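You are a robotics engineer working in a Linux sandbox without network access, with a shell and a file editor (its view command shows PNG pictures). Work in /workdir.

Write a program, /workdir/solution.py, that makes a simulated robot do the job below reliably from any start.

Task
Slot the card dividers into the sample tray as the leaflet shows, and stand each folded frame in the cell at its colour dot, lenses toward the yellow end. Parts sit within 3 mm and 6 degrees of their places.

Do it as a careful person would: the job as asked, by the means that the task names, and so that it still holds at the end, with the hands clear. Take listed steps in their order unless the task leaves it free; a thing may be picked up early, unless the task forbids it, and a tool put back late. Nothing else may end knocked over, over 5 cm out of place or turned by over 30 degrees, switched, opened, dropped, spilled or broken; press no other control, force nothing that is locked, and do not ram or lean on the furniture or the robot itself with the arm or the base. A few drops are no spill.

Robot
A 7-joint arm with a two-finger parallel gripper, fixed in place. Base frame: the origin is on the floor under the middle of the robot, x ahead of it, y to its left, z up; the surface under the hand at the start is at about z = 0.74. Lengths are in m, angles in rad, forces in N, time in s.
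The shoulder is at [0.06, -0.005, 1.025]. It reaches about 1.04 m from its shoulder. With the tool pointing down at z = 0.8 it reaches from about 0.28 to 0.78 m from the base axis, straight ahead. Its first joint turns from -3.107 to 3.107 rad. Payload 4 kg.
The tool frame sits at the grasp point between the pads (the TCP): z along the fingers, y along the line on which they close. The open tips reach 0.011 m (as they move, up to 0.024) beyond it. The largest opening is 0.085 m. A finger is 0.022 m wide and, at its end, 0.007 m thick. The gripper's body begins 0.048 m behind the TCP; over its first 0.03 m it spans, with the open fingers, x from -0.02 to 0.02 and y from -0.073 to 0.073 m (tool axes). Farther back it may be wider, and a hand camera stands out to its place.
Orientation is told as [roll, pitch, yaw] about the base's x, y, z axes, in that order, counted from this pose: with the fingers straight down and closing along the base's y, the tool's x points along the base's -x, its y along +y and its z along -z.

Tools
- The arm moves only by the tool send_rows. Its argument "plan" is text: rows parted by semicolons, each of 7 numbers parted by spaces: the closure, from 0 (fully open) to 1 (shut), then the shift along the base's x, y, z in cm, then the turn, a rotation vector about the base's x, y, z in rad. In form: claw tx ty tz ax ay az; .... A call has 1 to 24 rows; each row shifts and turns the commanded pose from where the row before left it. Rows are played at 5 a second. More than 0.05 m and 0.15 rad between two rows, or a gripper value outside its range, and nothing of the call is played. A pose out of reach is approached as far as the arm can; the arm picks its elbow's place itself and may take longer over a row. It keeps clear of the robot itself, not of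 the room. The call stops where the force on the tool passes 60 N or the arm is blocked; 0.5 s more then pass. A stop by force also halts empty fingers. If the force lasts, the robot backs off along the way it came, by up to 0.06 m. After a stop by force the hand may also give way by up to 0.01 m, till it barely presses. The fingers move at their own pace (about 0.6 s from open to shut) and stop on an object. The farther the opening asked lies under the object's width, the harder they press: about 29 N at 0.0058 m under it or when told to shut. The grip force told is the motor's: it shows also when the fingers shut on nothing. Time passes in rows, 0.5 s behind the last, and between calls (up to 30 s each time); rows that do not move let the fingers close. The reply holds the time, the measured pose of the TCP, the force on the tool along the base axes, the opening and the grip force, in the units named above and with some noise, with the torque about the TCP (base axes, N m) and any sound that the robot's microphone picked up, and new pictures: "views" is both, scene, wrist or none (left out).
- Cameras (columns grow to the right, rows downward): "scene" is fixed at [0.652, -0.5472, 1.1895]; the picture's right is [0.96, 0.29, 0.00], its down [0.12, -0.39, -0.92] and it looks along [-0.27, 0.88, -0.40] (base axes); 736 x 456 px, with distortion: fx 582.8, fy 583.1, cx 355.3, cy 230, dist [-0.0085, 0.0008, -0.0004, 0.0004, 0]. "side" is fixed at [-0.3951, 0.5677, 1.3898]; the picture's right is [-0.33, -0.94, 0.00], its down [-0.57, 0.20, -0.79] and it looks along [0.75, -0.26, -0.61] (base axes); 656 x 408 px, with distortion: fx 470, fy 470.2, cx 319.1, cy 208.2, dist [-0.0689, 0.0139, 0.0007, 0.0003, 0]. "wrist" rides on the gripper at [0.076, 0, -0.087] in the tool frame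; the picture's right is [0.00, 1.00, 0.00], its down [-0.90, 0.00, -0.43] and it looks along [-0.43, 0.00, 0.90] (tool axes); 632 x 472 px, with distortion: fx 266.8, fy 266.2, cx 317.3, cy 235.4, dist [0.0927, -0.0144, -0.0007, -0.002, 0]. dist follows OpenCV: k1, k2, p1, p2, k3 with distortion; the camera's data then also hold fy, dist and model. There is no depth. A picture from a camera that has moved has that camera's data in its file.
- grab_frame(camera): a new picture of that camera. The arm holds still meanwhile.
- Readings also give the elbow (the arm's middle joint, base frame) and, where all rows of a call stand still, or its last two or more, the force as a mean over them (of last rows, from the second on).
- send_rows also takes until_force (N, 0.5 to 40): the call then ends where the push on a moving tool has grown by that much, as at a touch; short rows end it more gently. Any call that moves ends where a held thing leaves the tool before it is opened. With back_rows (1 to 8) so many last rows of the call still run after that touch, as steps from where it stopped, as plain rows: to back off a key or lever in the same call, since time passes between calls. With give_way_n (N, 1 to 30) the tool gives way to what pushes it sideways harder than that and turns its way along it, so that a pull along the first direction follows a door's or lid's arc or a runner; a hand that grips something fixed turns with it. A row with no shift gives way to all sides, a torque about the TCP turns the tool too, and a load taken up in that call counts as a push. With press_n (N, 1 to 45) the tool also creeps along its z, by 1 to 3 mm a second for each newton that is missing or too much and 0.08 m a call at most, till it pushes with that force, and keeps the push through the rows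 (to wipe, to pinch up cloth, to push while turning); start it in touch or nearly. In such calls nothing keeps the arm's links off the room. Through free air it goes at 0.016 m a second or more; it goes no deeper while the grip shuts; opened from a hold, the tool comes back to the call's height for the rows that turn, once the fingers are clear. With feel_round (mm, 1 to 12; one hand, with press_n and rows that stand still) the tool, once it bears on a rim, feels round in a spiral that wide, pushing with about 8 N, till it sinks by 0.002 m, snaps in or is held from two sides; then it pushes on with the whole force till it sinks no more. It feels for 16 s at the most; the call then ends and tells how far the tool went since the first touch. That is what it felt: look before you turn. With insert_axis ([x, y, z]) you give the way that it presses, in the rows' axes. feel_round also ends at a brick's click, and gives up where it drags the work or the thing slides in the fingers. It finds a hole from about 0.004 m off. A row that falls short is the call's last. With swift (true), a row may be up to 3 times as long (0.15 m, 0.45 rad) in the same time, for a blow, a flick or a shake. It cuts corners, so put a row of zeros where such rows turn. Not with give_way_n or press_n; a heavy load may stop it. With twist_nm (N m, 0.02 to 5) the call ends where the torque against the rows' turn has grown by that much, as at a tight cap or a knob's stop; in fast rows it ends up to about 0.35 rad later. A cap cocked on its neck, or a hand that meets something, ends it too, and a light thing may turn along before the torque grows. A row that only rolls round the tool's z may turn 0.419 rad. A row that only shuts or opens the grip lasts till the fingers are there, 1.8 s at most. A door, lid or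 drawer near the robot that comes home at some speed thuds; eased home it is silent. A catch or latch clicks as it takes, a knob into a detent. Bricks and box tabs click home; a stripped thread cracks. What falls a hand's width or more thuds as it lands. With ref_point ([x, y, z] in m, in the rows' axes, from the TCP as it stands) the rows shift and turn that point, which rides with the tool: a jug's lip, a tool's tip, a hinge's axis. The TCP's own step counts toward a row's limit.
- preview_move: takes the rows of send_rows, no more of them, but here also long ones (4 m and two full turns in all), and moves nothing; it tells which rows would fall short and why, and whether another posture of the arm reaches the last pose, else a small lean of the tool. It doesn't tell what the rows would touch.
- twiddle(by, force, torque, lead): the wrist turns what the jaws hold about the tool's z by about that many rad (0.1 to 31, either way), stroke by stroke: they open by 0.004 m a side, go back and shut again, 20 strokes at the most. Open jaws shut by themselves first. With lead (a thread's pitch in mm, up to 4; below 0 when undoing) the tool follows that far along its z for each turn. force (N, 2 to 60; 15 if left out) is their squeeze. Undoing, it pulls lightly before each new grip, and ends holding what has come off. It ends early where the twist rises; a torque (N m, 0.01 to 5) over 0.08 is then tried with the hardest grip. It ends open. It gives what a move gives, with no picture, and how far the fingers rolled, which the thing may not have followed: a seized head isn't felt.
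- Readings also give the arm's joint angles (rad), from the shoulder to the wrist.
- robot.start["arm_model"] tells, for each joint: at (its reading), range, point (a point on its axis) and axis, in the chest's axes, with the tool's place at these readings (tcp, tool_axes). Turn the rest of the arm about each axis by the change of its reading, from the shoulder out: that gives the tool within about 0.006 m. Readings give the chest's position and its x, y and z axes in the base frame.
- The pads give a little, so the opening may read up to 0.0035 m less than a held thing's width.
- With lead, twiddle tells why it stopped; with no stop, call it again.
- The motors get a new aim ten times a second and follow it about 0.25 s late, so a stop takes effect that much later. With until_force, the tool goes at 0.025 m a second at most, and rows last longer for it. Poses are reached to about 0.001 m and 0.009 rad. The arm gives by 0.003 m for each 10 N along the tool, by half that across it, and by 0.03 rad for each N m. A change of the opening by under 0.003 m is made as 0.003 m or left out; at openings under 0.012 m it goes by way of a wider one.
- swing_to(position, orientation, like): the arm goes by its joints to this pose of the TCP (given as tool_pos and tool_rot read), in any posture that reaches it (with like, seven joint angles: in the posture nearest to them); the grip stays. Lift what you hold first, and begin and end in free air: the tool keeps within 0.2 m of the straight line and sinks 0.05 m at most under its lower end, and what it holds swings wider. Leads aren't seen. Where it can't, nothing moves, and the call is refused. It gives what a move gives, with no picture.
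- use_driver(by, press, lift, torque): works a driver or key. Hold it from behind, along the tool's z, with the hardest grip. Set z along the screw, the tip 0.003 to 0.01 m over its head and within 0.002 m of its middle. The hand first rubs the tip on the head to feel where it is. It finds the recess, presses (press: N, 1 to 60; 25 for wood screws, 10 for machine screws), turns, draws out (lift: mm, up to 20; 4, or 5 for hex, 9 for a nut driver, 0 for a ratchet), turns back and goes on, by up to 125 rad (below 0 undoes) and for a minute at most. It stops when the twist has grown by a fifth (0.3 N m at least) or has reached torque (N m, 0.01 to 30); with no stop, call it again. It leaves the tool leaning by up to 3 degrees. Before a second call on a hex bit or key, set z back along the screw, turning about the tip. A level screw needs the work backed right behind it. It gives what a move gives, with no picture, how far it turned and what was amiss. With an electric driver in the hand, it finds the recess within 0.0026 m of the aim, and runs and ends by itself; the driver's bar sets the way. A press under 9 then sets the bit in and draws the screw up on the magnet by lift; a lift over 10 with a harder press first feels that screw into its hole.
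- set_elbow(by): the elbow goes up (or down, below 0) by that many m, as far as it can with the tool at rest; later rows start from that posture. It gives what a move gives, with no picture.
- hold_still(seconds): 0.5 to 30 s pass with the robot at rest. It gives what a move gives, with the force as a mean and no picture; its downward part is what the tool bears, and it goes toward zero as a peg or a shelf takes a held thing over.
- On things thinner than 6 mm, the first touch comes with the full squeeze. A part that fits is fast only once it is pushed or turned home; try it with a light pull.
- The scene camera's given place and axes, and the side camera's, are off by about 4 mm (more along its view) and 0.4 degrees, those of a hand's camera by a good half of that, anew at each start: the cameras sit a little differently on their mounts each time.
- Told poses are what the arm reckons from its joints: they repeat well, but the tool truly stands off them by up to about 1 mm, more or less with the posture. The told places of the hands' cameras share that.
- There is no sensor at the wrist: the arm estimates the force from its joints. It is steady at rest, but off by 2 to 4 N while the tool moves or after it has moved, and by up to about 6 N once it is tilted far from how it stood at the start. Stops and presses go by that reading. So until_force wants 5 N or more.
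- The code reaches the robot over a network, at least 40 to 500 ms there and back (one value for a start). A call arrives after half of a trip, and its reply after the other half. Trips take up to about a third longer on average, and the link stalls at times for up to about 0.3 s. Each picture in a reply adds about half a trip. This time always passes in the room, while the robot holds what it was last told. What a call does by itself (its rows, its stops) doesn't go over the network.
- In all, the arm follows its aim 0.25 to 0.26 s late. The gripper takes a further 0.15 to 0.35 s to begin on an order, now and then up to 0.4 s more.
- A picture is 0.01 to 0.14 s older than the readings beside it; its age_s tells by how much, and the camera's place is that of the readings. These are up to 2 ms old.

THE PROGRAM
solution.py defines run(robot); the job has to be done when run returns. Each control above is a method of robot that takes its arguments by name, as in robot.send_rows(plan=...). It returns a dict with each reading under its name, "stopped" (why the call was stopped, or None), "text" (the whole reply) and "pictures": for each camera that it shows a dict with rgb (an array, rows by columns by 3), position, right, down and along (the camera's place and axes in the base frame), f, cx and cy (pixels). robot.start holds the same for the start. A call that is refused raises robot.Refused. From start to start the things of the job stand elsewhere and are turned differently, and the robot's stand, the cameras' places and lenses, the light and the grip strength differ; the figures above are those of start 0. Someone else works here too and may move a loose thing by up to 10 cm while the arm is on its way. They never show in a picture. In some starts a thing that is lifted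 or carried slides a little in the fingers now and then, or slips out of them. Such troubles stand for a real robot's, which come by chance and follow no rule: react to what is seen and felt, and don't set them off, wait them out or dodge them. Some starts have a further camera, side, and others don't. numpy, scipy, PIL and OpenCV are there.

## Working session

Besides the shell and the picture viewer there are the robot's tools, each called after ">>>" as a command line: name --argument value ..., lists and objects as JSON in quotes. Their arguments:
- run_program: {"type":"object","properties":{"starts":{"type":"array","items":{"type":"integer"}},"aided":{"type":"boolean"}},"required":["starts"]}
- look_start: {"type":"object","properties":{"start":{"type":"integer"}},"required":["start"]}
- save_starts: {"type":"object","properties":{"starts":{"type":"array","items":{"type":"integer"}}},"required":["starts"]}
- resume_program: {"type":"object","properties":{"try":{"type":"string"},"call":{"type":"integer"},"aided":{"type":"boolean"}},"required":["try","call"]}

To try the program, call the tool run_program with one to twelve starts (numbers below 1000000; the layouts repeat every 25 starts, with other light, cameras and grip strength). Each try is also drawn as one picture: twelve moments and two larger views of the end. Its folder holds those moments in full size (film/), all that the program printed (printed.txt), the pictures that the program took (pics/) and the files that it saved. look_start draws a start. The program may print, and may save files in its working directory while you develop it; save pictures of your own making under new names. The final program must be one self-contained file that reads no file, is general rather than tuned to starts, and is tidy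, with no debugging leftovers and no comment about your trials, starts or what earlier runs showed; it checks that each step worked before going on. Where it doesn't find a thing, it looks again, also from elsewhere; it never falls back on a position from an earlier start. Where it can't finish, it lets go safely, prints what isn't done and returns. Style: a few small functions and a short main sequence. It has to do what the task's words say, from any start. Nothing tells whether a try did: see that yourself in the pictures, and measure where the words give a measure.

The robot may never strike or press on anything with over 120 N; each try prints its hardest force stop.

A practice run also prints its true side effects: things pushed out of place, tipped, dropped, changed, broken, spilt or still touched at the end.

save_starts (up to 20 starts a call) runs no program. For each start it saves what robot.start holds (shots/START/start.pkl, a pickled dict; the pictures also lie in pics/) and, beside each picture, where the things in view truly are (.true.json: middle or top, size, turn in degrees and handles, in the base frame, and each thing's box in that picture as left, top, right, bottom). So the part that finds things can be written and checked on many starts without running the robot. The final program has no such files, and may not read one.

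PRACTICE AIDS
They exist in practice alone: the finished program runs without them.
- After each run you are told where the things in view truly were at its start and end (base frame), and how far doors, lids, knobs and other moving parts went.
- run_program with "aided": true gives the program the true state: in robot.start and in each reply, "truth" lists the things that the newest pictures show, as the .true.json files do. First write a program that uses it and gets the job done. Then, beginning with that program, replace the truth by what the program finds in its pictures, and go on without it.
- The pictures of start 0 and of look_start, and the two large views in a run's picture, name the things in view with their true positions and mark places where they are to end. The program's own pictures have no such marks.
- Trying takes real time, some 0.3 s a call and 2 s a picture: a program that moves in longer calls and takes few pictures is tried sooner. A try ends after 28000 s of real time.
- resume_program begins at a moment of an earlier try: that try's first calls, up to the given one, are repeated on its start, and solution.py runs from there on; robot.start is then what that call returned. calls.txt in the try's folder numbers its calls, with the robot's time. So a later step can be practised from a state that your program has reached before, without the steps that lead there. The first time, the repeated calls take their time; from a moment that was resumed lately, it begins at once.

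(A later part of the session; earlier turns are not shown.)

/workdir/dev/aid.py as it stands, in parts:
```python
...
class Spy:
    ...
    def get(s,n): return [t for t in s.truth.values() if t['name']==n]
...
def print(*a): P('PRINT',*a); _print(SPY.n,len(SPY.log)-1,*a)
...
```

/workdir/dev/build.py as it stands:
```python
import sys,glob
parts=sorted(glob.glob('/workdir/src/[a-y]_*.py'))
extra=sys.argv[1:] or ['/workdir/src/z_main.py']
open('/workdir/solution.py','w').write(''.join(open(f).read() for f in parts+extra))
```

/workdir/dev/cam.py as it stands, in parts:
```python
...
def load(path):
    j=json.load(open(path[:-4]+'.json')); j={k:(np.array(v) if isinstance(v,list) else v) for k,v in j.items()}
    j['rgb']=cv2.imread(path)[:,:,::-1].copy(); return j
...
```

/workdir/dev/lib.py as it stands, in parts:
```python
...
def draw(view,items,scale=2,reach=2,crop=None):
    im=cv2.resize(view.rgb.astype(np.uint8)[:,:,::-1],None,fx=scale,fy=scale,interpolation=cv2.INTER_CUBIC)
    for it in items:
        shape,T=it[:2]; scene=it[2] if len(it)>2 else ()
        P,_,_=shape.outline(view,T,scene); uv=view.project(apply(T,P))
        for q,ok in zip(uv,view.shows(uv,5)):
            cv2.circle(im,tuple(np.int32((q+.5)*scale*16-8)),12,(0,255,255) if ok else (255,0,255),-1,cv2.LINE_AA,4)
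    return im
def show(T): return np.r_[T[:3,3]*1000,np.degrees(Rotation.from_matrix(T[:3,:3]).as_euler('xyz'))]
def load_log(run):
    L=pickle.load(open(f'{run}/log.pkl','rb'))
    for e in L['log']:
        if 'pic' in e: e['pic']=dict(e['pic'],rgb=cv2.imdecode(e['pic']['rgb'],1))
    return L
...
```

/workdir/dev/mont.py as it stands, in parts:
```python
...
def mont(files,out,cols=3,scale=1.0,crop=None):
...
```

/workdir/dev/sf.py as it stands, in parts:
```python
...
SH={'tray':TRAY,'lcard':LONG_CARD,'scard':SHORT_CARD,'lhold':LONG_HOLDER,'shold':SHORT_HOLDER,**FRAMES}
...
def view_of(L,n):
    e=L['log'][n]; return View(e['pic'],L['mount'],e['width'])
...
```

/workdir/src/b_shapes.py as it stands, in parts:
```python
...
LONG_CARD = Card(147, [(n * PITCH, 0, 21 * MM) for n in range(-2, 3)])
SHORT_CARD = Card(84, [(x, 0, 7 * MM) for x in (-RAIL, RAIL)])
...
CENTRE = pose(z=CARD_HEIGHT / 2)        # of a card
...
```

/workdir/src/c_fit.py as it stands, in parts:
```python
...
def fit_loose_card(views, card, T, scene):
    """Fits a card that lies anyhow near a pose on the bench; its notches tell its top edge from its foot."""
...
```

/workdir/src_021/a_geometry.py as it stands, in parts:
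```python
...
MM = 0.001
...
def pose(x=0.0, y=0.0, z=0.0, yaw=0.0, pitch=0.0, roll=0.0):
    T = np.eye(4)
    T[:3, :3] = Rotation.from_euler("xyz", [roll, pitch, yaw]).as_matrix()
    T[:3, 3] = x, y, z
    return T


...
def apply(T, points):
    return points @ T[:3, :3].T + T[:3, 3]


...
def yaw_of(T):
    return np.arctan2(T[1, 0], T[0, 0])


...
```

```bash
cd /workdir; python3 dev/build.py; python3 -c "import solution"; wc -l solution.py; cat dev/aid.py; cat dev/x_cdrop.py; cat dev/lib.py; ls runs | tail -20
```

```text
1191 solution.py

# ================= development harness
import pickle,sys,traceback
np.set_printoptions(suppress=True,linewidth=200,precision=2)
def show(T): return np.r_[T[:3,3]*1000,np.degrees(Rotation.from_matrix(T[:3,:3]).as_euler('xyz'))]
LOG=[]; SPY=None
def P(*a): LOG.append(' '.join(str(x) for x in (SPY.n,len(SPY.log)-1,*a)))
def stack(): return '/'.join(f.name for f in traceback.extract_stack() if f.name in WATCH)
WATCH=set('survey locate get_ready visit take pinch insert inspect is_home in_hand carry stage set_down trim touch feel grip open_to lift travel back_off release shift'.split())
class Spy:
    def __init__(s,robot):
        s.r=robot; s.start=robot.start; s.Refused=robot.Refused; s.log=[]; s.truth={}; s.last=robot.start; s.note(robot.start); s.n=0; s.now=[]; s.moves=[]; s.parts=[]
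    def note(s,r):
        for t in r.get('truth') or []:
            if 'centre' in t and 'size' in t:
                for k in list(s.truth):
                    if k[0]==t['name'] and norm(np.subtract(k[1],t['centre']))<.012: del s.truth[k]
                s.truth[(t['name'],tuple(t['centre']))]=t
    def get(s,n): return [t for t in s.truth.values() if t['name']==n]
    def grab_frame(s,**k):
        r=s.r.grab_frame(**k); s.note(r); s.n+=1; s.now=r.get('truth') or []
        p=dict(r['pictures'][k['camera']]); p['rgb']=cv2.imencode('.png',p['rgb'])[1]
        s.log.append(dict(tag=stack(),pic=p,width=s.last['grip_width'],truth=r.get('truth'),call=s.n,cam=k['camera']))
        return r
    def __getattr__(s,name):
        def f(**k):
            r=getattr(s.r,name)(**k); s.n+=1
            if 'grip_width' in r:
                s.last=r; tag=stack()
                s.moves.append((s.n,tag,{k:r[k] for k in ('time_s','tool_pos','tool_rot','contact_force','grip_width','grasp_force','stopped','joint angles')}))
                if 'short' in r['text']: P(tag,'SHORT',r['text'][:330].replace('\n',' '),r['joint angles'])
                if r['stopped'] or tag.endswith('insert/feel') or tag.endswith('touch') or tag.endswith('grip/open_to') or 'sound' in r['text'] or 'thud' in r['text']:
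                    P(tag,'z %.1f F %s w %.1f %s'%(1000*(r['tool_pos'][2]-TABLE),r['contact_force'],r['grip_width']*1000,str(r['stopped'])[:110]),r.get('sound',''))
            return r
        return f
def tpose(t):
    T=pose(*t['centre'][:2],TABLE,np.radians(t['yaw']))
    if t['name']=='sample tray': T=T@pose(.004,.007)
    if t['name']=='short divider holder': T=T@pose(yaw=np.pi/2)
    if 'card' in t['name']: T=raised(T,t['foot_top_z'][0]-TABLE)
    if t['name']=='sample frame':
        T=raised(T,t['foot_top_z'][0]-TABLE)
        if t['tilt']>80 and t['foot_top_z'][1]-t['foot_top_z'][0]<.016: T=T@FACE_DOWN
    return T
NAMES={id(TRAY):('tray','sample tray'),id(LONG_CARD):('lcard','long card divider'),id(SHORT_CARD):('scard','short card divider'),id(LONG_HOLDER):('lhold','long divider holder'),id(SHORT_HOLDER):('shold','short divider holder'),**{id(w):(c,'sample frame') for c,w in FRAMES.items()}}
_fit=fit; _best=best; _ff=fit_frame; QUIET=[0]
def note(shape,T,f):
    nm,tn=NAMES.get(id(shape),('?','?'))
    c=[t for t in SPY.now if t['name']==tn]; e=''
    if c:
        t=min(c,key=lambda t:norm((tpose(t)-f.pose)[:3,3])); d=show(inv(f.pose)@tpose(t)); e='true %.1f %.1f %.1f yaw %.1f tilt %d'%(*d[:3],(d[5]+90)%180-90,t['tilt'])
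    SPY.log[-1].setdefault('fits',[]).append((nm,T,f.pose,f.share,f.ends,f.count))
    P(stack(),nm,'%.2f %.2f %d'%f[1:],'d',show(inv(T)@f.pose),e)
def fit(views,shape,T,*a,**k):
    f=_fit(views,shape,T,*a,**k)
    if not QUIET[0] and not stack().endswith('locate'): note(shape,T,f)
    return f
def fit_frame(view,frame,T,*a):
    QUIET[0]=1; f=_ff(view,frame,T,*a); QUIET[0]=0; note(frame,T,f); return f
_print=print
def print(*a): P('PRINT',*a); _print(SPY.n,len(SPY.log)-1,*a)
_Bench=Bench.__init__
def _init(self,arm):
    global BENCH_; BENCH_=self; _Bench(self,arm)
Bench.__init__=_init
_spot=spot
def spot(views):
    QUIET[0]=1; r=_spot(views); QUIET[0]=0; P('SPOT',{k:list(map(int,show(T))) for k,T in r.items()})
    if SPY.n>32 or len(r)<9: print('SEARCH',stack(),len(r),[k for k,T in r.items() if not upright(T)])
    return r
_ti=Trouble.__init__
def _tinit(self,m): _ti(self,m); print('TROUBLE',stack(),m)
Trouble.__init__=_tinit
def _wrap(cls):
    mv,ih=cls.move,cls.is_home
    def move(self): P('MOVE',self.name); SPY.parts.append(self.name); return mv(self)
    def is_home(self):
        r=ih(self); P('HOME',self.name,r); return r
    cls.move,cls.is_home=move,is_home
_wrap(Divider); _wrap(Frame)
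_stage=Frame.stage
def _st(self,*a): print('STAGE',self.name); return _stage(self,*a)
Frame.stage=_st
_run=run
def run(robot):
    global SPY; SPY=Spy(robot)
    try: _run(SPY)
    finally:
        for t in SPY.now:
            if t.get('tilt',0)>12: _print('TILTED',t['name'],t['centre'],t['yaw'],t['tilt'],t['foot_top_z'])
        _print('again',[n for i,n in enumerate(SPY.parts) if n in SPY.parts[:i]],'dots',BENCH_.dots==list(FRAMES),'pics',len(SPY.log),'calls',SPY.n,'time',SPY.last['time_s'])
        open('log.txt','w').write('\n'.join(LOG)+'\n')
        pickle.dump(dict(log=SPY.log,truth=list(SPY.truth.values()),mount=BENCH_.arm.mount,moves=SPY.moves,start=SPY.start.get('truth'),poses=BENCH_.poses),open('log.pkl','wb'))

def drop_run(robot, longs):
    """Lets each card go at some row of its way, and looks at it."""
    arm = Arm(robot); bench = Bench(arm); bench.get_ready()
    lots = np.random.default_rng(int(abs(bench.poses['tray'][0,3])*1e5))
    for d in dividers(bench):
        if d.card is LONG_CARD and not longs: place(arm, [d]); continue
        if d.card is SHORT_CARD and longs: break
        held = d.take(); bench.cards[d.holder] = [e for e in bench.cards[d.holder] if e is not d.slot]
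        way = []; play = arm.play; aim = arm.aim
        arm.play = lambda poses, **k: way.extend(poses) or True
        arm.travel(bench.poses['tray'] @ pose(0, -0.7 * d.seat[1, 3]) @ d.seat @ pose(0.022, 0, 0.06) @ inv(held)); del arm.play
        way = way[:24]; k = lots.integers(1, len(way)); rows = []
        for n, T in enumerate(way):
            turn = Rotation.from_matrix(T[:3, :3] @ arm.aim[:3, :3].T).as_rotvec()
            rows.append(" ".join(f"{v:.5f}" for v in (1 if n < k - 1 else .93, *100 * (T - arm.aim)[:3, 3], *turn))); arm.aim = T
        arm.readings = robot.send_rows(plan="; ".join(rows)); arm.aim = arm.hand; arm.taken_at = None; arm.claw = .93
        T = way[min(k + 1, len(way) - 1)] @ held; T = pose(*T[:2, 3], TABLE + .015, yaw_of(T))
        yield d, T
def _run(robot):
    import os
    for d, T in drop_run(robot, int(robot.start['tool_pos'][0] * 1e4) % 3 == 0):
        arm = d.arm; az, r = polar(T)[:2]; views = []
        for da, dr, turn in ((-.12, 0, 1.57), (0, -.1, 0), (.12, 0, -1.57)):
            arm.travel(from_polar(az + da, min(r + dr, .62), TABLE + .17, turn)); views.append(arm.look())
        scene = [p for n in d.bench.cards for p in d.bench.scene(n)]
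        SPY.log[-1]['drop'] = (d.card is LONG_CARD, T, [(NAMES[id(s)][0], P_) for s, P_ in scene])
        t = [t for t in SPY.now if 'card' in t['name'] and all(norm(apply(P_, CENTRE[:3,3]) - t['centre']) > .004 for s, P_ in scene if isinstance(s, Card))]
        _print(d.name, [(t['centre'], t['yaw'], t['tilt'], t['foot_top_z']) for t in t][-1:])
import glob,json,pickle,sys,os
for _f in sorted(glob.glob('/workdir/src/[a-y]_*.py')): exec(compile(open(_f).read(),_f,'exec'))
from mont import mont
import cam as C
np.set_printoptions(suppress=True,linewidth=200,precision=2)
def draw(view,items,scale=2,reach=2,crop=None):
    im=cv2.resize(view.rgb.astype(np.uint8)[:,:,::-1],None,fx=scale,fy=scale,interpolation=cv2.INTER_CUBIC)
    for it in items:
        shape,T=it[:2]; scene=it[2] if len(it)>2 else ()
        P,_,_=shape.outline(view,T,scene); uv=view.project(apply(T,P))
        for q,ok in zip(uv,view.shows(uv,5)):
            cv2.circle(im,tuple(np.int32((q+.5)*scale*16-8)),12,(0,255,255) if ok else (255,0,255),-1,cv2.LINE_AA,4)
    return im
def show(T): return np.r_[T[:3,3]*1000,np.degrees(Rotation.from_matrix(T[:3,:3]).as_euler('xyz'))]
def load_log(run):
    L=pickle.load(open(f'{run}/log.pkl','rb'))
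    for e in L['log']:
        if 'pic' in e: e['pic']=dict(e['pic'],rgb=cv2.imdecode(e['pic']['rgb'],1))
    return L
def tpose(t):
    T=pose(*t['centre'][:2],TABLE,np.radians(t['yaw']))
    if t['name']=='sample tray': T=T@pose(.004,.007)
    if t['name']=='short divider holder': T=T@pose(yaw=np.pi/2)
    if 'card' in t['name']: T=raised(T,t['foot_top_z'][0]-TABLE)
    return T
016_start15
017_start15
018_start15
019_start15
020_start17
020_start18
020_start22
020_start23
020_start24
020_start25
020_start31
020_start32
021_start23
021_start31
021_start32
021_start43
022_start1
022_start2
022_start3
022_start4
```

>>> run_program --starts '[51,52,53]'

```text
start 51: the program ran to its end; ended at 551 s after 351 calls; force stops 0; side effects: none; picture: runs/023_start51/film.png
truly, at the start (base frame, m): sample tray middle [0.499, 0.384, 0.75], turned -58.0 degrees; long card divider middle [0.298, 0.269, 0.758], turned -39.0 degrees; long card divider middle [0.322, 0.299, 0.758], turned -39.0 degrees; short card divider middle [0.215, 0.669, 0.758], turned 79.0 degrees; short card divider middle [0.25, 0.662, 0.758], turned 79.0 degrees; short card divider middle [0.285, 0.655, 0.758], turned 79.0 degrees; short card divider middle [0.32, 0.648, 0.758], turned 79.0 degrees; short card divider middle [0.356, 0.64, 0.758], turned 79.0 degrees; sample frame middle [0.713, 0.211, 0.761], turned -137.0 degrees; sample frame middle [0.533, 0.103, 0.761], turned 53.0 degrees; sample frame middle [0.823, 0.147, 0.761], turned 117.0 degrees; sample frame middle [0.767, 0.07, 0.761], turned -29.0 degrees; sample frame middle [0.687, 0.271, 0.761], turned 34.0 degrees; sample frame middle [0.619, 0.075, 0.761], turned -130.0 degrees; left temple middle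 [0.519, 0.109, 0.766], turned to 8.0 degrees (shut 8.0, open 90.0); right temple middle [0.531, 0.109, 0.766], turned to 0.0 degrees (shut 0.0, open 90.0)
truly, at the end (base frame, m): sample tray middle [0.5, 0.384, 0.75], turned -58.0 degrees; long card divider middle [0.443, 0.346, 0.758], turned -58.0 degrees; long card divider middle [0.569, 0.424, 0.758], turned -58.0 degrees; short card divider middle [0.559, 0.301, 0.758], turned 32.0 degrees; short card divider middle [0.533, 0.343, 0.758], turned 32.0 degrees; short card divider middle [0.506, 0.385, 0.758], turned 32.0 degrees; short card divider middle [0.48, 0.427, 0.758], turned 32.0 degrees; short card divider middle [0.454, 0.469, 0.758], turned 32.0 degrees; sample frame middle [0.439, 0.497, 0.765], turned -148.0 degrees; sample frame middle [0.465, 0.454, 0.765], turned -148.0 degrees; sample frame middle [0.49, 0.412, 0.765], turned -148.0 degrees; sample frame middle [0.516, 0.37, 0.765], turned -147.0 degrees; sample frame middle [0.543, 0.328, 0.765], turned -148.0 degrees; sample frame middle [0.569, 0.285, 0.765], turned -148.0 degrees; left temple middle [0.554, 0.317, 0.77], turned to 8.0 degrees (shut 8.0, open 90.0); right temple middle [0.568, 0.279, 0.77], turned to 0.0 degrees (shut 0.0, open 90.0)
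truly, parts that move: left temple turns from 8 (shut) to 90 (open) degrees: 8 at the start, 8 to 8 on the way, 8 at the end; right temple turns from 0 (shut) to 90 (open) degrees: 0 at the start, 0 to 0 on the way, 0 at the end; right temple turns from 0 (shut) to 90 (open) degrees: 0 at the start, 0 to 0 on the way, 0 at the end; right temple turns from 0 (shut) to 90 (open) degrees: 0 at the start, 0 to 0 on the way, 0 at the end

start 52: the program ran to its end; ended at 509 s after 331 calls; force stops 0; side effects: none; picture: runs/023_start52/film.png
truly, at the start (base frame, m): sample tray middle [0.563, 0.392, 0.75], turned -43.0 degrees; long card divider middle [0.399, 0.269, 0.758], turned -50.0 degrees; long card divider middle [0.428, 0.293, 0.758], turned -50.0 degrees; short card divider middle [0.288, 0.642, 0.758], turned 41.0 degrees; short card divider middle [0.312, 0.615, 0.758], turned 41.0 degrees; short card divider middle [0.336, 0.588, 0.758], turned 41.0 degrees; short card divider middle [0.36, 0.561, 0.758], turned 41.0 degrees; short card divider middle [0.383, 0.534, 0.758], turned 41.0 degrees; sample frame middle [0.792, 0.233, 0.761], turned -151.0 degrees; sample frame middle [0.622, 0.151, 0.761], turned -135.0 degrees; sample frame middle [0.876, 0.084, 0.761], turned 61.0 degrees; sample frame middle [0.73, 0.019, 0.761], turned 171.0 degrees; sample frame middle [0.747, 0.289, 0.761], turned 62.0 degrees; sample frame middle [0.66, 0.089, 0.761], turned -129.0 degrees; long divider holder middle [0.414, 0.281, 0.746], turned -50.0 degrees; steel test ball middle [0.216, 0.496, 0.752], turned -61.0 degrees
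truly, at the end (base frame, m): sample tray middle [0.563, 0.392, 0.75], turned -43.0 degrees; long card divider middle [0.62, 0.449, 0.758], turned -43.0 degrees; long card divider middle [0.519, 0.341, 0.758], turned -43.0 degrees; short card divider middle [0.642, 0.327, 0.758], turned 47.0 degrees; short card divider middle [0.606, 0.361, 0.758], turned 47.0 degrees; short card divider middle [0.57, 0.395, 0.758], turned 47.0 degrees; short card divider middle [0.534, 0.429, 0.758], turned 47.0 degrees; short card divider middle [0.498, 0.462, 0.758], turned 47.0 degrees; sample frame middle [0.474, 0.484, 0.765], turned -132.0 degrees; sample frame middle [0.511, 0.451, 0.765], turned -133.0 degrees; sample frame middle [0.548, 0.416, 0.765], turned -133.0 degrees; sample frame middle [0.584, 0.383, 0.765], turned -132.0 degrees; sample frame middle [0.619, 0.348, 0.765], turned -132.0 degrees; sample frame middle [0.655, 0.314, 0.765], turned -133.0 degrees; left temple middle [0.633, 0.34, 0.77], turned to 8.0 degrees (shut 8.0, open 90.0); right temple middle [0.621, 0.342, 0.77], turned to 0.0 degrees (shut 0.0, open 90.0)
truly, parts that move: left temple turns from 8 (shut) to 90 (open) degrees: 8 at the start, 8 to 8 on the way, 8 at the end; right temple turns from 0 (shut) to 90 (open) degrees: 0 at the start, 0 to 0 on the way, 0 at the end

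start 53: the program ran to its end; ended at 692 s after 343 calls; force stops 0; side effects: none; picture: runs/023_start53/film.png
truly, at the start (base frame, m): sample tray middle [0.49, 0.379, 0.75], turned -59.0 degrees; long card divider middle [0.338, 0.23, 0.758], turned -43.0 degrees; long card divider middle [0.364, 0.257, 0.758], turned -43.0 degrees; short card divider middle [0.23, 0.65, 0.758], turned 13.0 degrees; short card divider middle [0.239, 0.615, 0.758], turned 13.0 degrees; short card divider middle [0.247, 0.58, 0.758], turned 13.0 degrees; short card divider middle [0.255, 0.545, 0.758], turned 13.0 degrees; short card divider middle [0.264, 0.51, 0.758], turned 13.0 degrees; sample frame middle [0.756, 0.172, 0.761], turned 41.0 degrees; sample frame middle [0.557, 0.075, 0.761], turned 50.0 degrees; sample frame middle [0.806, 0.067, 0.761], turned -29.0 degrees; sample frame middle [0.693, 0.003, 0.761], turned -151.0 degrees; sample frame middle [0.712, 0.294, 0.761], turned 35.0 degrees; sample frame middle [0.626, 0.029, 0.761], turned -144.0 degrees; right temple middle [0.626, 0.023, 0.766], turned to 0.0 degrees (shut 0.0, open 90.0); right temple middle [0.556, 0.081, 0.766], turned to 0.0 degrees (shut 0.0, open 90.0)
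truly, at the end (base frame, m): sample tray middle [0.49, 0.378, 0.75], turned -59.0 degrees; long card divider middle [0.433, 0.341, 0.758], turned -59.0 degrees; long card divider middle [0.56, 0.417, 0.758], turned -59.0 degrees; short card divider middle [0.446, 0.464, 0.758], turned 31.0 degrees; short card divider middle [0.471, 0.421, 0.758], turned 31.0 degrees; short card divider middle [0.497, 0.379, 0.758], turned 31.0 degrees; short card divider middle [0.522, 0.336, 0.758], turned 31.0 degrees; short card divider middle [0.548, 0.294, 0.758], turned 31.0 degrees; sample frame middle [0.429, 0.491, 0.765], turned -148.0 degrees; sample frame middle [0.456, 0.449, 0.765], turned -149.0 degrees; sample frame middle [0.481, 0.407, 0.765], turned -149.0 degrees; sample frame middle [0.507, 0.364, 0.765], turned -149.0 degrees; sample frame middle [0.532, 0.321, 0.765], turned -149.0 degrees; sample frame middle [0.557, 0.279, 0.765], turned -148.0 degrees; left temple middle [0.543, 0.31, 0.77], turned to 8.0 degrees (shut 8.0, open 90.0); right temple middle [0.532, 0.315, 0.77], turned to 0.0 degrees (shut 0.0, open 90.0)
truly, parts that move: right temple turns from 0 (shut) to 90 (open) degrees: 0 at the start, 0 to 0 on the way, 0 at the end; right temple turns from 0 (shut) to 90 (open) degrees: 0 at the start, 0 to 0 on the way, 0 at the end; right temple turns from 0 (shut) to 90 (open) degrees: 0 at the start, 0 to 0.1 on the way, 0 at the end; left temple turns from 8 (shut) to 90 (open) degrees: 8 at the start, 8 to 8 on the way, 8 at the end
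```

```bash
cd /workdir; cp solution.py dev/solution_023.py; cat dev/t_end.py; ls runs/023_start51; cat runs/023_start5*/printed.txt; cat dev/sf.py; cat dev/ed.py; cat dev/mont.py
```

```text
from lib import *
from sf import view_of
class B:
    arm=None
    def scene(s,n): return [(TRAY,s.tray)]
for run in sorted(glob.glob('/workdir/runs/020*')+glob.glob('/workdir/runs/012*')):
    L=load_log(run); b=B(); b.tray=L['poses']['tray']; out=[]
    for n,e in enumerate(L['log']):
        F=[f for f in e.get('fits',[]) if f[0] in('lcard','scard')]
        if not F or 'insert' not in e['tag']: continue
        nm,T0,T1=F[0][:3]; card={'lcard':LONG_CARD,'scard':SHORT_CARD}[nm]; v=view_of(L,n)
        d=Divider(b,'',card,'',[None]); T=v.hand@d.in_hand(v,inv(v.hand)@T0,(14,8,4,2))
        t=min([t for t in e['truth'] if t['name'][0]==nm[0] and 'card' in t['name']],key=lambda t:norm(t['centre']-apply(T,np.array([0,0,.014]))))
        out.append('%.1f'%(apply(inv(T),np.array(t['centre']))[0]/MM))
    print(run[-11:],' '.join(out))
calls.txt
film
film.png
pics
printed.txt
solution.py
from lib import *
# sf.py RUN n1,n2 [scale] [names] [crop]: draws the best fits in the pictures
SH={'tray':TRAY,'lcard':LONG_CARD,'scard':SHORT_CARD,'lhold':LONG_HOLDER,'shold':SHORT_HOLDER,**FRAMES}
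SEATS=[(LONG_CARD,pose(0,y,FLOOR,np.pi)) for y in (RAIL,-RAIL)]+[(SHORT_CARD,pose((n-2)*PITCH,0,FLOOR,np.pi/2)) for n in range(5)]
def view_of(L,n):
    e=L['log'][n]; return View(e['pic'],L['mount'],e['width'])
if __name__=='__main__':
    L=load_log(glob.glob(f'/workdir/runs/{sys.argv[1]}*')[0]); sc=float(sys.argv[3]) if len(sys.argv)>3 else 1.5; ims=[]
    for n in map(int,sys.argv[2].split(',')):
        v=view_of(L,n); top={}
        for nm,T0,T,share,ends,count in L['log'][n].get('fits',[]):
            if nm in SH and share>top.get(nm,(0,))[0]: top[nm]=(share,T)
        want=sys.argv[4].split(',') if len(sys.argv)>4 and sys.argv[4]!='-' else [k for k in top if k!='tray' or len(top)==1]
        im=draw(v,[(SH[k],T,[(c,T@p) for c,p in SEATS] if k=='tray' else ()) for k,(s,T) in top.items() if k in want],sc)
        if len(sys.argv)>5: a,b,c,d=[int(int(x)*sc) for x in sys.argv[5].split(',')]; im=im[b:d,a:c].copy()
        cv2.putText(im,str(n),(5,20),0,.6,(0,255,255),2); ims.append(im)
    mont(ims,'/workdir/v/m.jpg',min(2,len(ims)))
class Ed:
    def __init__(s,p): s.p='/workdir/'+p; s.s=open(s.p).read()
    def __enter__(s): return s
    def __exit__(s,t,*a):
        if t is None: open(s.p,'w').write(s.s)
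    def __call__(s,a,b):
        assert s.s.count(a)==1,(a,s.s.count(a)); s.s=s.s.replace(a,b)
    def span(s,a,z,b):
        i=s.s.index(a); j=s.s.index(z,i) if z else len(s.s); s.s=s.s[:i]+b+s.s[j:]
import sys,cv2,numpy as np
def mont(files,out,cols=3,scale=1.0,crop=None):
    ims=[]
    for f in files:
        im=cv2.imread(f) if isinstance(f,str) else f
        if crop: im=im[crop[1]:crop[3],crop[0]:crop[2]]
        im=cv2.resize(im,None,fx=scale,fy=scale,interpolation=cv2.INTER_CUBIC)
        if isinstance(f,str): cv2.putText(im,f.split('/')[-1][:-4],(5,20),0,.6,(0,255,255),2)
        ims.append(im)
    h=max(i.shape[0] for i in ims); w=max(i.shape[1] for i in ims)
    ims=[cv2.copyMakeBorder(i,0,h-i.shape[0],0,w-i.shape[1],0) for i in ims]
    while len(ims)%cols: ims.append(np.zeros_like(ims[0]))
    cv2.imwrite(out,np.vstack([np.hstack(ims[i:i+cols]) for i in range(0,len(ims),cols)]))
if __name__=='__main__':
    d=sys.argv[1]; cols=int(sys.argv[2]); sc=float(sys.argv[3])
    import glob
    mont([glob.glob(f'{d}/pics/{int(n):03d}_*.png')[-1] for n in sys.argv[4].split(',')],'/workdir/v/m.jpg',cols,sc,[int(v) for v in sys.argv[5].split(',')] if len(sys.argv)>5 else None)
```

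View /workdir/runs/023_start53/film.png

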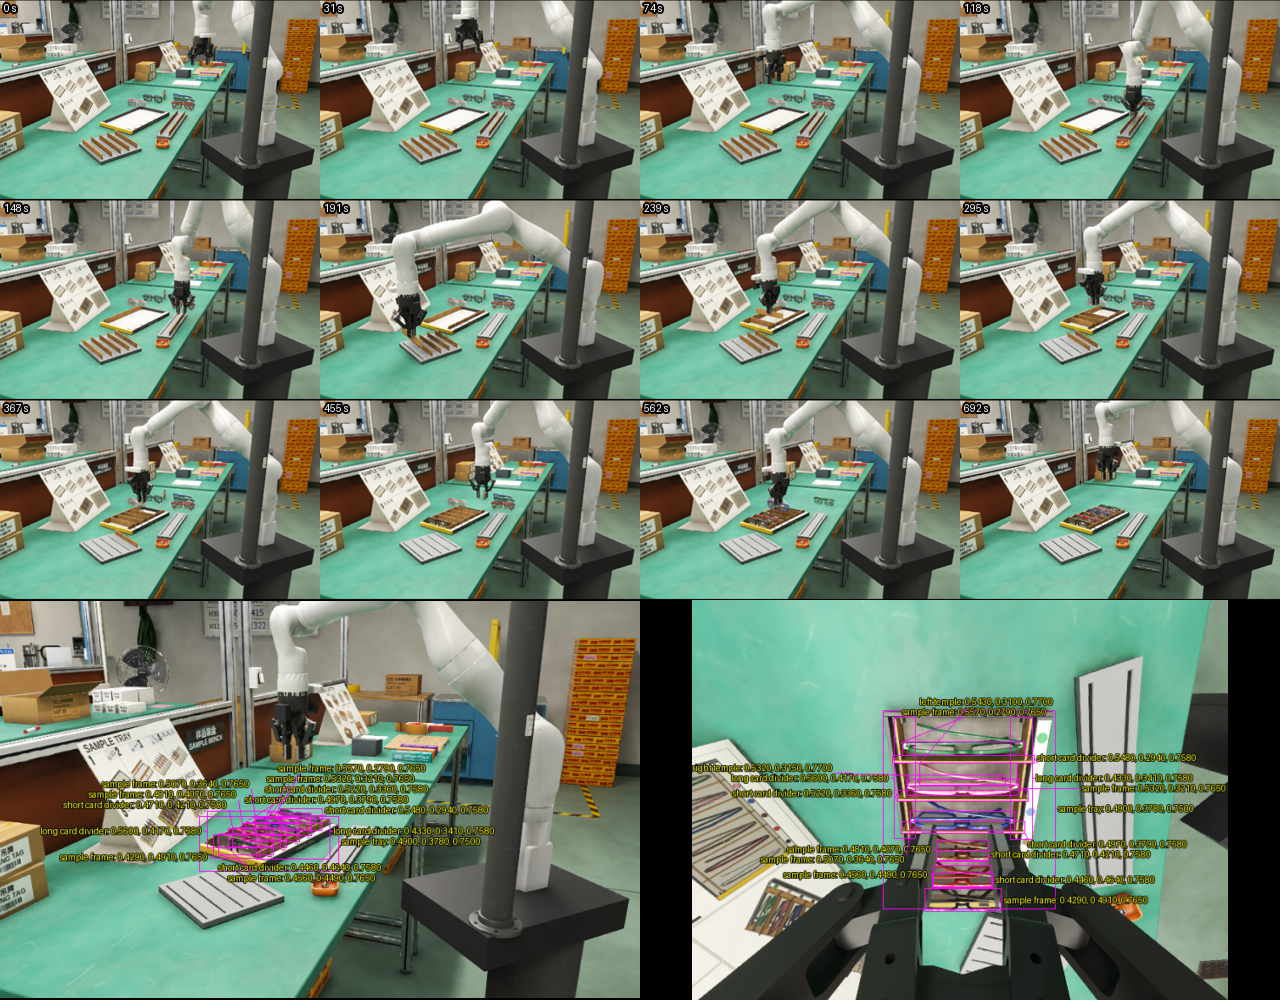

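```bash
cd /workdir/dev; cat > t_loose.py <<'E'
from lib import *
from sf import view_of,SH
import time
ims=[]
for run in sorted(glob.glob('/workdir/runs/022*')):
    L=load_log(run); old=[]
    for n,e in enumerate(L['log']):
        if 'drop' not in e: continue
        long_,T,sc=e['drop']; card=LONG_CARD if long_ else SHORT_CARD
        scene=[(SH[k],P) for k,P in sc]; views=[view_of(L,k) for k in (n-2,n-1,n)]
        tr={}
        for k in (n-2,n-1,n):
            for t in L['log'][k]['truth']:
                if 'card' in t['name'] and all(norm(apply(P,CENTRE[:3,3])-t['centre'])>.004 for s,P in scene if isinstance(s,Card)) and all(norm(np.subtract(o,t['centre']))>.004 for o in old): tr[tuple(t['centre'])]=t
        tr=list(tr.values()); t0=time.time()
        f=fit_loose_card(views,card,T,scene); C=f.pose@CENTRE
        t=min(tr,key=lambda t:norm(t['centre']-C[:3,3])) if tr else None
        old+=[t['centre'] for t in tr]
        print(run[-6:],n,'%.2f %.2f %d'%f[1:],'t %.1f'%(time.time()-t0),show(C),'tilt %.0f'%np.degrees(np.arccos(C[2,2])),'| err',t and (apply(inv(C),np.array(t['centre']))/MM,t['yaw'],t['tilt'],np.round(1000*(t['centre']-T[:3,3]))[:2]),len(tr))
        v=views[1]; ims.append(draw(v,[(card,f.pose,scene)],0.75))
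mont(ims,'/workdir/v/m.jpg',4)
E
python3 t_loose.py
```

```text
start1 27 0.99 1.00 538 t 2.4 [ 358.23  509.94  742.42  -92.61    1.21 -133.42] tilt 93 | err (array([-0.58,  1.47, -0.83]), 47.0, 90, array([-48.,  31.])) 1
start1 32 0.97 0.99 474 t 2.3 [ 259.24  635.95  755.31  -89.1    -0.2  -101.13] tilt 89 | err (array([-0.8 ,  1.29, -1.44]), 79.0, 90, array([37., 82.])) 1
start1 37 0.95 1.00 515 t 2.3 [ 496.23  360.6   763.85  -87.82  -12.72 -148.79] tilt 88 | err (array([-0.19,  0.81, -0.49]), 31.0, 90, array([  7., -11.])) 1
start1 42 0.54 0.76 298 t 2.3 [ 489.72  359.54  771.4   -95.88   -7.71 -140.42] tilt 96 | err (array([-1.09,  5.44, -1.03]), 40.0, 92, array([-26.,  31.])) 1
start1 47 0.61 0.83 265 t 2.2 [ 490.67  358.13  771.08 -102.09   -6.48 -142.68] tilt 102 | err (array([  1.23, -14.06,  85.86]), 31.0, 6, array([1., 0.])) 1
start2 27 0.85 0.95 423 t 2.3 [ 462.64  461.87  764.18  -93.95  -12.18 -135.  ] tilt 94 | err (array([ 0.1 ,  1.26, -0.46]), 45.0, 90, array([-21.,  16.])) 1
start2 32 0.80 0.91 386 t 2.2 [ 462.01  461.82  762.59  -81.82  -10.34 -134.33] tilt 82 | err (array([  13.01,  -21.65, -135.77]), 41.0, 0, array([-57.,  43.])) 1
start2 37 0.99 1.00 558 t 2.2 [ 409.1   511.    742.26  -93.04   -0.21 -137.73] tilt 93 | err (array([0.07, 1.26, 0.  ]), 42.0, 90, array([-42.,  26.])) 1
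start2 42 0.63 0.73 349 t 2.1 [ 483.14  455.78  764.19  -92.76  -12.6  -136.1 ] tilt 93 | err (array([-0.3 ,  1.16, -0.2 ]), 44.0, 91, array([-30.,  29.])) 1
start2 47 0.97 0.97 576 t 2.1 [ 409.39  511.48  742.51  -89.99   -0.1  -137.74] tilt 90 | err (array([  44.29,  -24.44, -157.09]), 42.0, 1, array([-68.,  40.])) 1
start3 17 0.97 0.95 755 t 2.4 [370.23 304.38 749.84  97.58   2.43 123.8 ] tilt 98 | err (array([-0.15, -0.89, -0.28]), -56.0, 100, array([-17., -16.])) 1
start3 22 0.94 0.58 606 t 2.4 [489.77 401.07 756.35  85.26  -3.05 121.52] tilt 85 | err (array([-1.68, -2.3 ,  0.3 ]), -58.0, 90, array([24., 13.])) 1
start4 27 1.00 1.00 9 t 2.1 [ 297.43  457.55  729.32   23.48    3.52 -135.89] tilt 24 | err (array([ 4.24, 53.69, 14.84]), 46.0, 90, array([-15.,   3.])) 1
start4 32 0.97 1.00 544 t 2.1 [ 207.33  469.5   749.49  -93.87    5.35 -109.2 ] tilt 94 | err (array([ 0.53, -0.55, -0.18]), 71.0, 89, array([-72.,  26.])) 1
start4 37 0.80 1.00 466 t 2.1 [ 414.14  339.13  762.96  -88.59  -11.87 -135.97] tilt 89 | err (array([-0.01,  0.98, -0.02]), 44.0, 90, array([ 8., -8.])) 1
start4 43 0.73 0.99 426 t 2.0 [ 363.78  386.36  763.3   -95.12  -11.5  -126.72] tilt 95 | err (array([-0.69,  0.18, -0.19]), 53.0, 92, array([-25.,  22.])) 2
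start4 48 0.81 0.86 418 t 2.0 [ 281.52  448.31  763.53  -72.41  -11.56 -117.92] tilt 73 | err (array([-0.52, -1.5 ,  0.59]), 62.0, 69, array([-39.,  25.])) 1
```

```bash
cd /workdir/dev; cat slips.py; grep -h "TILTED\|TROUBLE" ../runs/020_start18/printed.txt ../runs/021_start43/printed.txt | head -40; grep -l "slipped" ../runs/*/printed.txt
```

```text
import pickle,glob,sys,os
for d in sorted(glob.glob('/workdir/runs/0[12]*')):
    if not os.path.exists(d+'/log.pkl'): continue
    if len(sys.argv)>1 and not any(a in d for a in sys.argv[1:]): continue
    M=pickle.load(open(d+'/log.pkl','rb')).get('moves',[]); t0=None; n=0; out=[]; gf=[]
    for k,tag,r in M:
        if tag.endswith('grip/open_to') and r['grip_width']>.001: t0=r['time_s']; n+=1; w=r['grip_width']; gf.append(r['grasp_force'])
        elif tag.endswith('open_to'): t0=None
        elif t0 and (r['grip_width']<.001 or 'left the tool' in str(r['stopped'])):
            out.append('grasp#%d w%.0f call %d %s +%.1fs z%.0f'%(n,w*1000,k,tag,r['time_s']-t0,1000*(r['tool_pos'][2]-.74))); t0=None
    print(os.path.basename(d),'grasps',n,'F %.0f'%(sum(gf)/max(1,len(gf))),out)
42 15 TROUBLE insert it slipped out of the fingers
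55 18 TROUBLE insert/visit/travel it slipped out of the fingers
65 22 TROUBLE take no card shows in the holder's slot
75 26 TROUBLE take no card shows in the holder's slot
86 30 TROUBLE take no card shows in the holder's slot
96 34 TROUBLE take no card shows in the holder's slot
106 38 TROUBLE take no card shows in the holder's slot
114 39 TROUBLE pinch/grip the fingers missed it
122 40 TROUBLE pinch/grip the fingers missed it
130 41 TROUBLE pinch/grip the fingers missed it
138 42 TROUBLE pinch/grip the fingers missed it
146 43 TROUBLE pinch/grip the fingers missed it
264 72 TROUBLE take no card shows in the holder's slot
275 76 TROUBLE take no card shows in the holder's slot
287 80 TROUBLE take no card shows in the holder's slot
298 84 TROUBLE take no card shows in the holder's slot
309 88 TROUBLE take no card shows in the holder's slot
321 92 TROUBLE take no card shows in the holder's slot
332 96 TROUBLE take no card shows in the holder's slot
353 100 TROUBLE take/pinch/lift it slipped out of the fingers
363 104 TROUBLE take no card shows in the holder's slot
384 108 TROUBLE take/pinch/grip the fingers missed it
402 112 TROUBLE carry/set_down/touch something was in the way
430 116 TROUBLE carry/set_down/touch something was in the way
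455 120 TROUBLE carry/set_down/touch something was in the way
479 124 TROUBLE carry/set_down/touch something was in the way
507 128 TROUBLE carry/set_down/touch something was in the way
552 136 TROUBLE carry/set_down/touch something was in the way
579 140 TROUBLE carry/set_down/touch something was in the way
605 144 TROUBLE carry/set_down/touch something was in the way
629 148 TROUBLE carry/set_down/touch something was in the way
653 152 TROUBLE carry/set_down/touch something was in the way
691 157 TROUBLE carry/set_down/touch something was in the way
718 161 TROUBLE carry/set_down/touch something was in the way
743 165 TROUBLE carry/set_down/touch something was in the way
766 169 TROUBLE carry/set_down/touch something was in the way
793 173 TROUBLE carry/set_down/touch something was in the way
831 178 TROUBLE carry/set_down/touch something was in the way
856 182 TROUBLE carry/set_down/touch something was in the way
882 186 TROUBLE carry/set_down/touch something was in the way
../runs/009_start0/printed.txt
../runs/010_start20/printed.txt
../runs/011_start14/printed.txt
../runs/011_start6/printed.txt
../runs/011_start7/printed.txt
../runs/011_start9/printed.txt
../runs/016_start15/printed.txt
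../runs/017_start15/printed.txt
../runs/019_start15/printed.txt
../runs/020_start18/printed.txt
../runs/020_start31/printed.txt
../runs/020_start32/printed.txt
../runs/021_start32/printed.txt
../runs/021_start43/printed.txt
```

View /workdir/v/m.jpg

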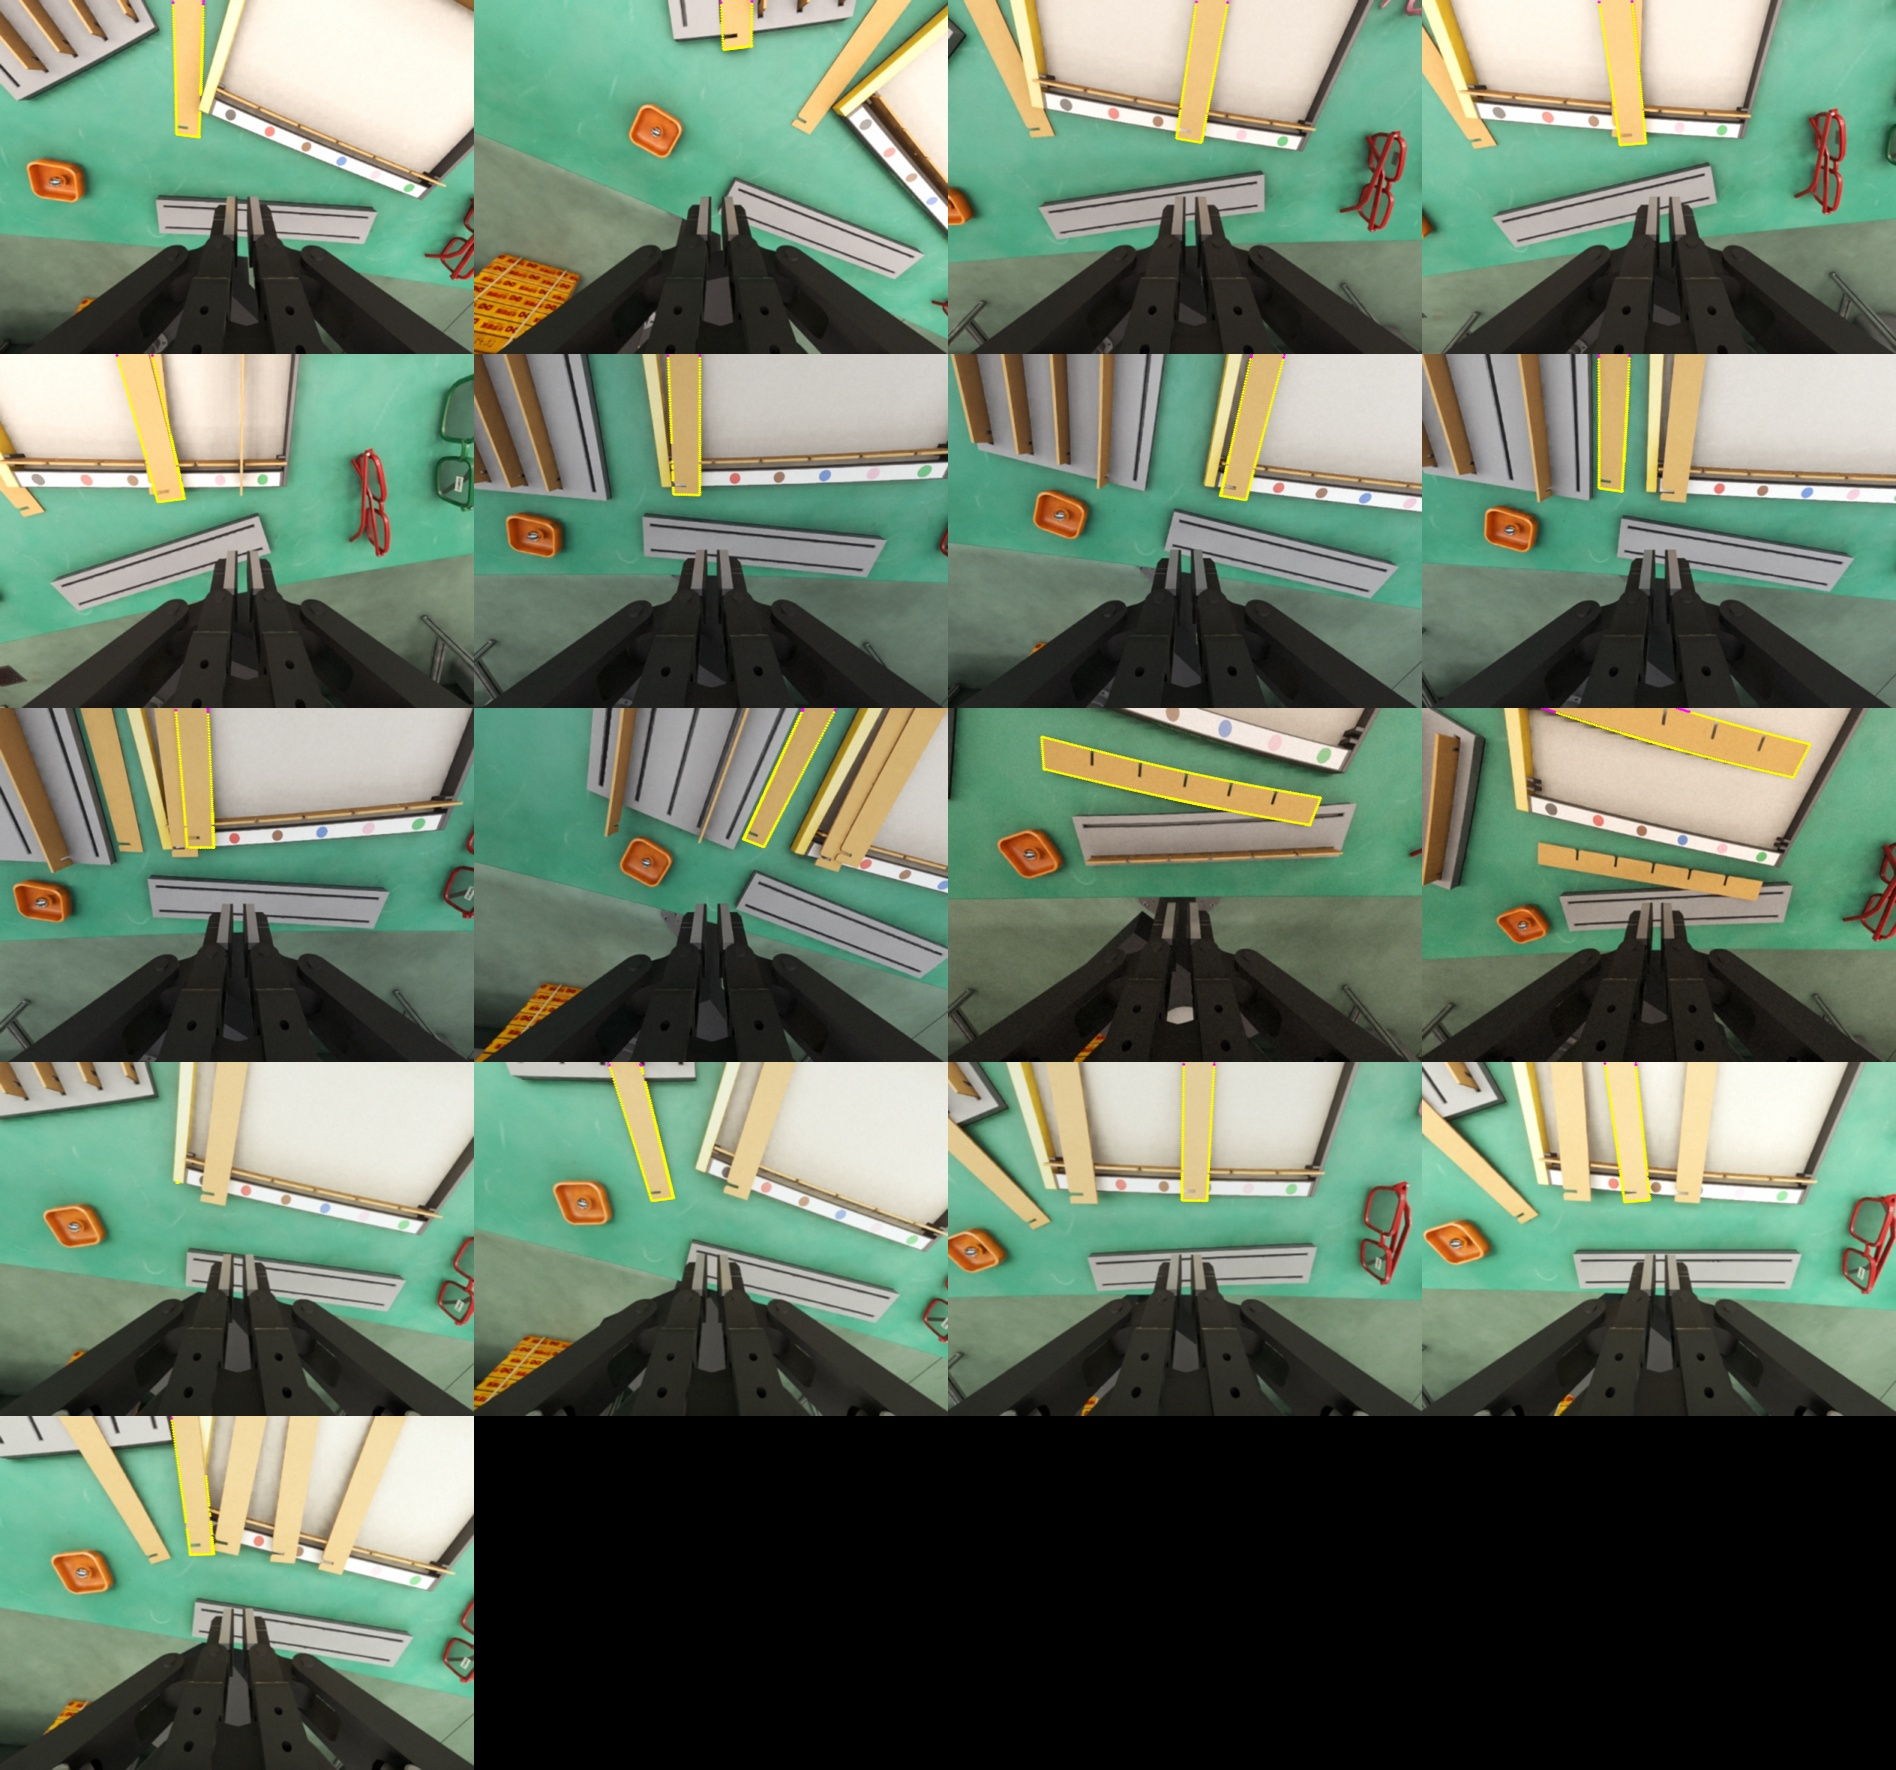

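```bash
cd /workdir/dev; python3 - <<'E'
from lib import *
for run in ('020_start18','021_start43'):
    L=load_log('/workdir/runs/'+run); tray=L['poses']['tray']; seen=set()
    for n,e in enumerate(L['log'][:75]):
        for t in e['truth'] or []:
            if 'card' in t['name'] and t['tilt']>12:
                k=(t['name'],tuple(np.round(t['centre'],2)))
                if k not in seen:
                    seen.add(k); print(run,n,t['name'],apply(inv(tray),np.array(t['centre']))/MM,t['yaw']-np.degrees(yaw_of(tray)),t['tilt'],t['foot_top_z'])
import collections
names=collections.Counter()
for f in sorted(glob.glob('/workdir/shots/*/pics/*.true.json')):
    J=json.load(open(f)); J=J if isinstance(J,list) else J.get('things',J)
    for t in J:
        if not any(k in t['name'] for k in ('card','frame','temple','holder','sample tray')): names[(t['name'],tuple(t.get('size',())))]+=1
print(names)
E
ls /workdir/shots | tr '\n' ' '; cat t_spot2.py | head -30
```

```text
020_start18 19 long card divider [-17.92 -18.47  14.  ] 180.3699470276152 90 [0.744, 0.764]
020_start18 48 long card divider [-12.61  59.76  14.  ] 183.3699470276152 90 [0.744, 0.763]
020_start18 49 short card divider [-80.71   1.21  20.  ] 90.36994702761521 93 [0.758, 0.762]
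020_start18 54 short card divider [-32.54   1.21  17.  ] 89.36994702761521 93 [0.755, 0.759]
020_start18 59 short card divider [17.78  0.63 14.  ] 90.36994702761521 93 [0.752, 0.757]
020_start18 64 short card divider [67.53 -2.11 17.  ] 90.36994702761521 93 [0.749, 0.764]
020_start18 69 short card divider [59.64 -0.45 19.  ] 87.36994702761521 90 [0.753, 0.765]
Counter({('steel test ball', (0.016, 0.016, 0.016)): 30, ('odds tin', (0.052, 0.052, 0.018)): 18})
0 1 10 11 12 13 14 15 16 17 18 19 2 20 21 22 23 24 3 4 5 6 7 8 9 from t_spot import *
def one(r):
    cv2.setNumThreads(1)
    views,G=survey_of(r); t0=time.time(); P=spot(views); out=r[14:]
    for n in SHAPES:
        out+=' %s(%.0f %.0f %.0f)'%(n[:3],*err(P[n],G[n],np.pi if 'holder' in n else 2*np.pi))+' LYING'*(not upright(P[n])) if n in P else ' MISSING '+n
    return out+' t %.0f'%(time.time()-t0)
if __name__=='__main__':
    R=sorted(sum([glob.glob(f'/workdir/runs/{a}*') for a in sys.argv[1:]],[]))
    for o in Pool(2).imap(one,R): print(o,flush=True)
```

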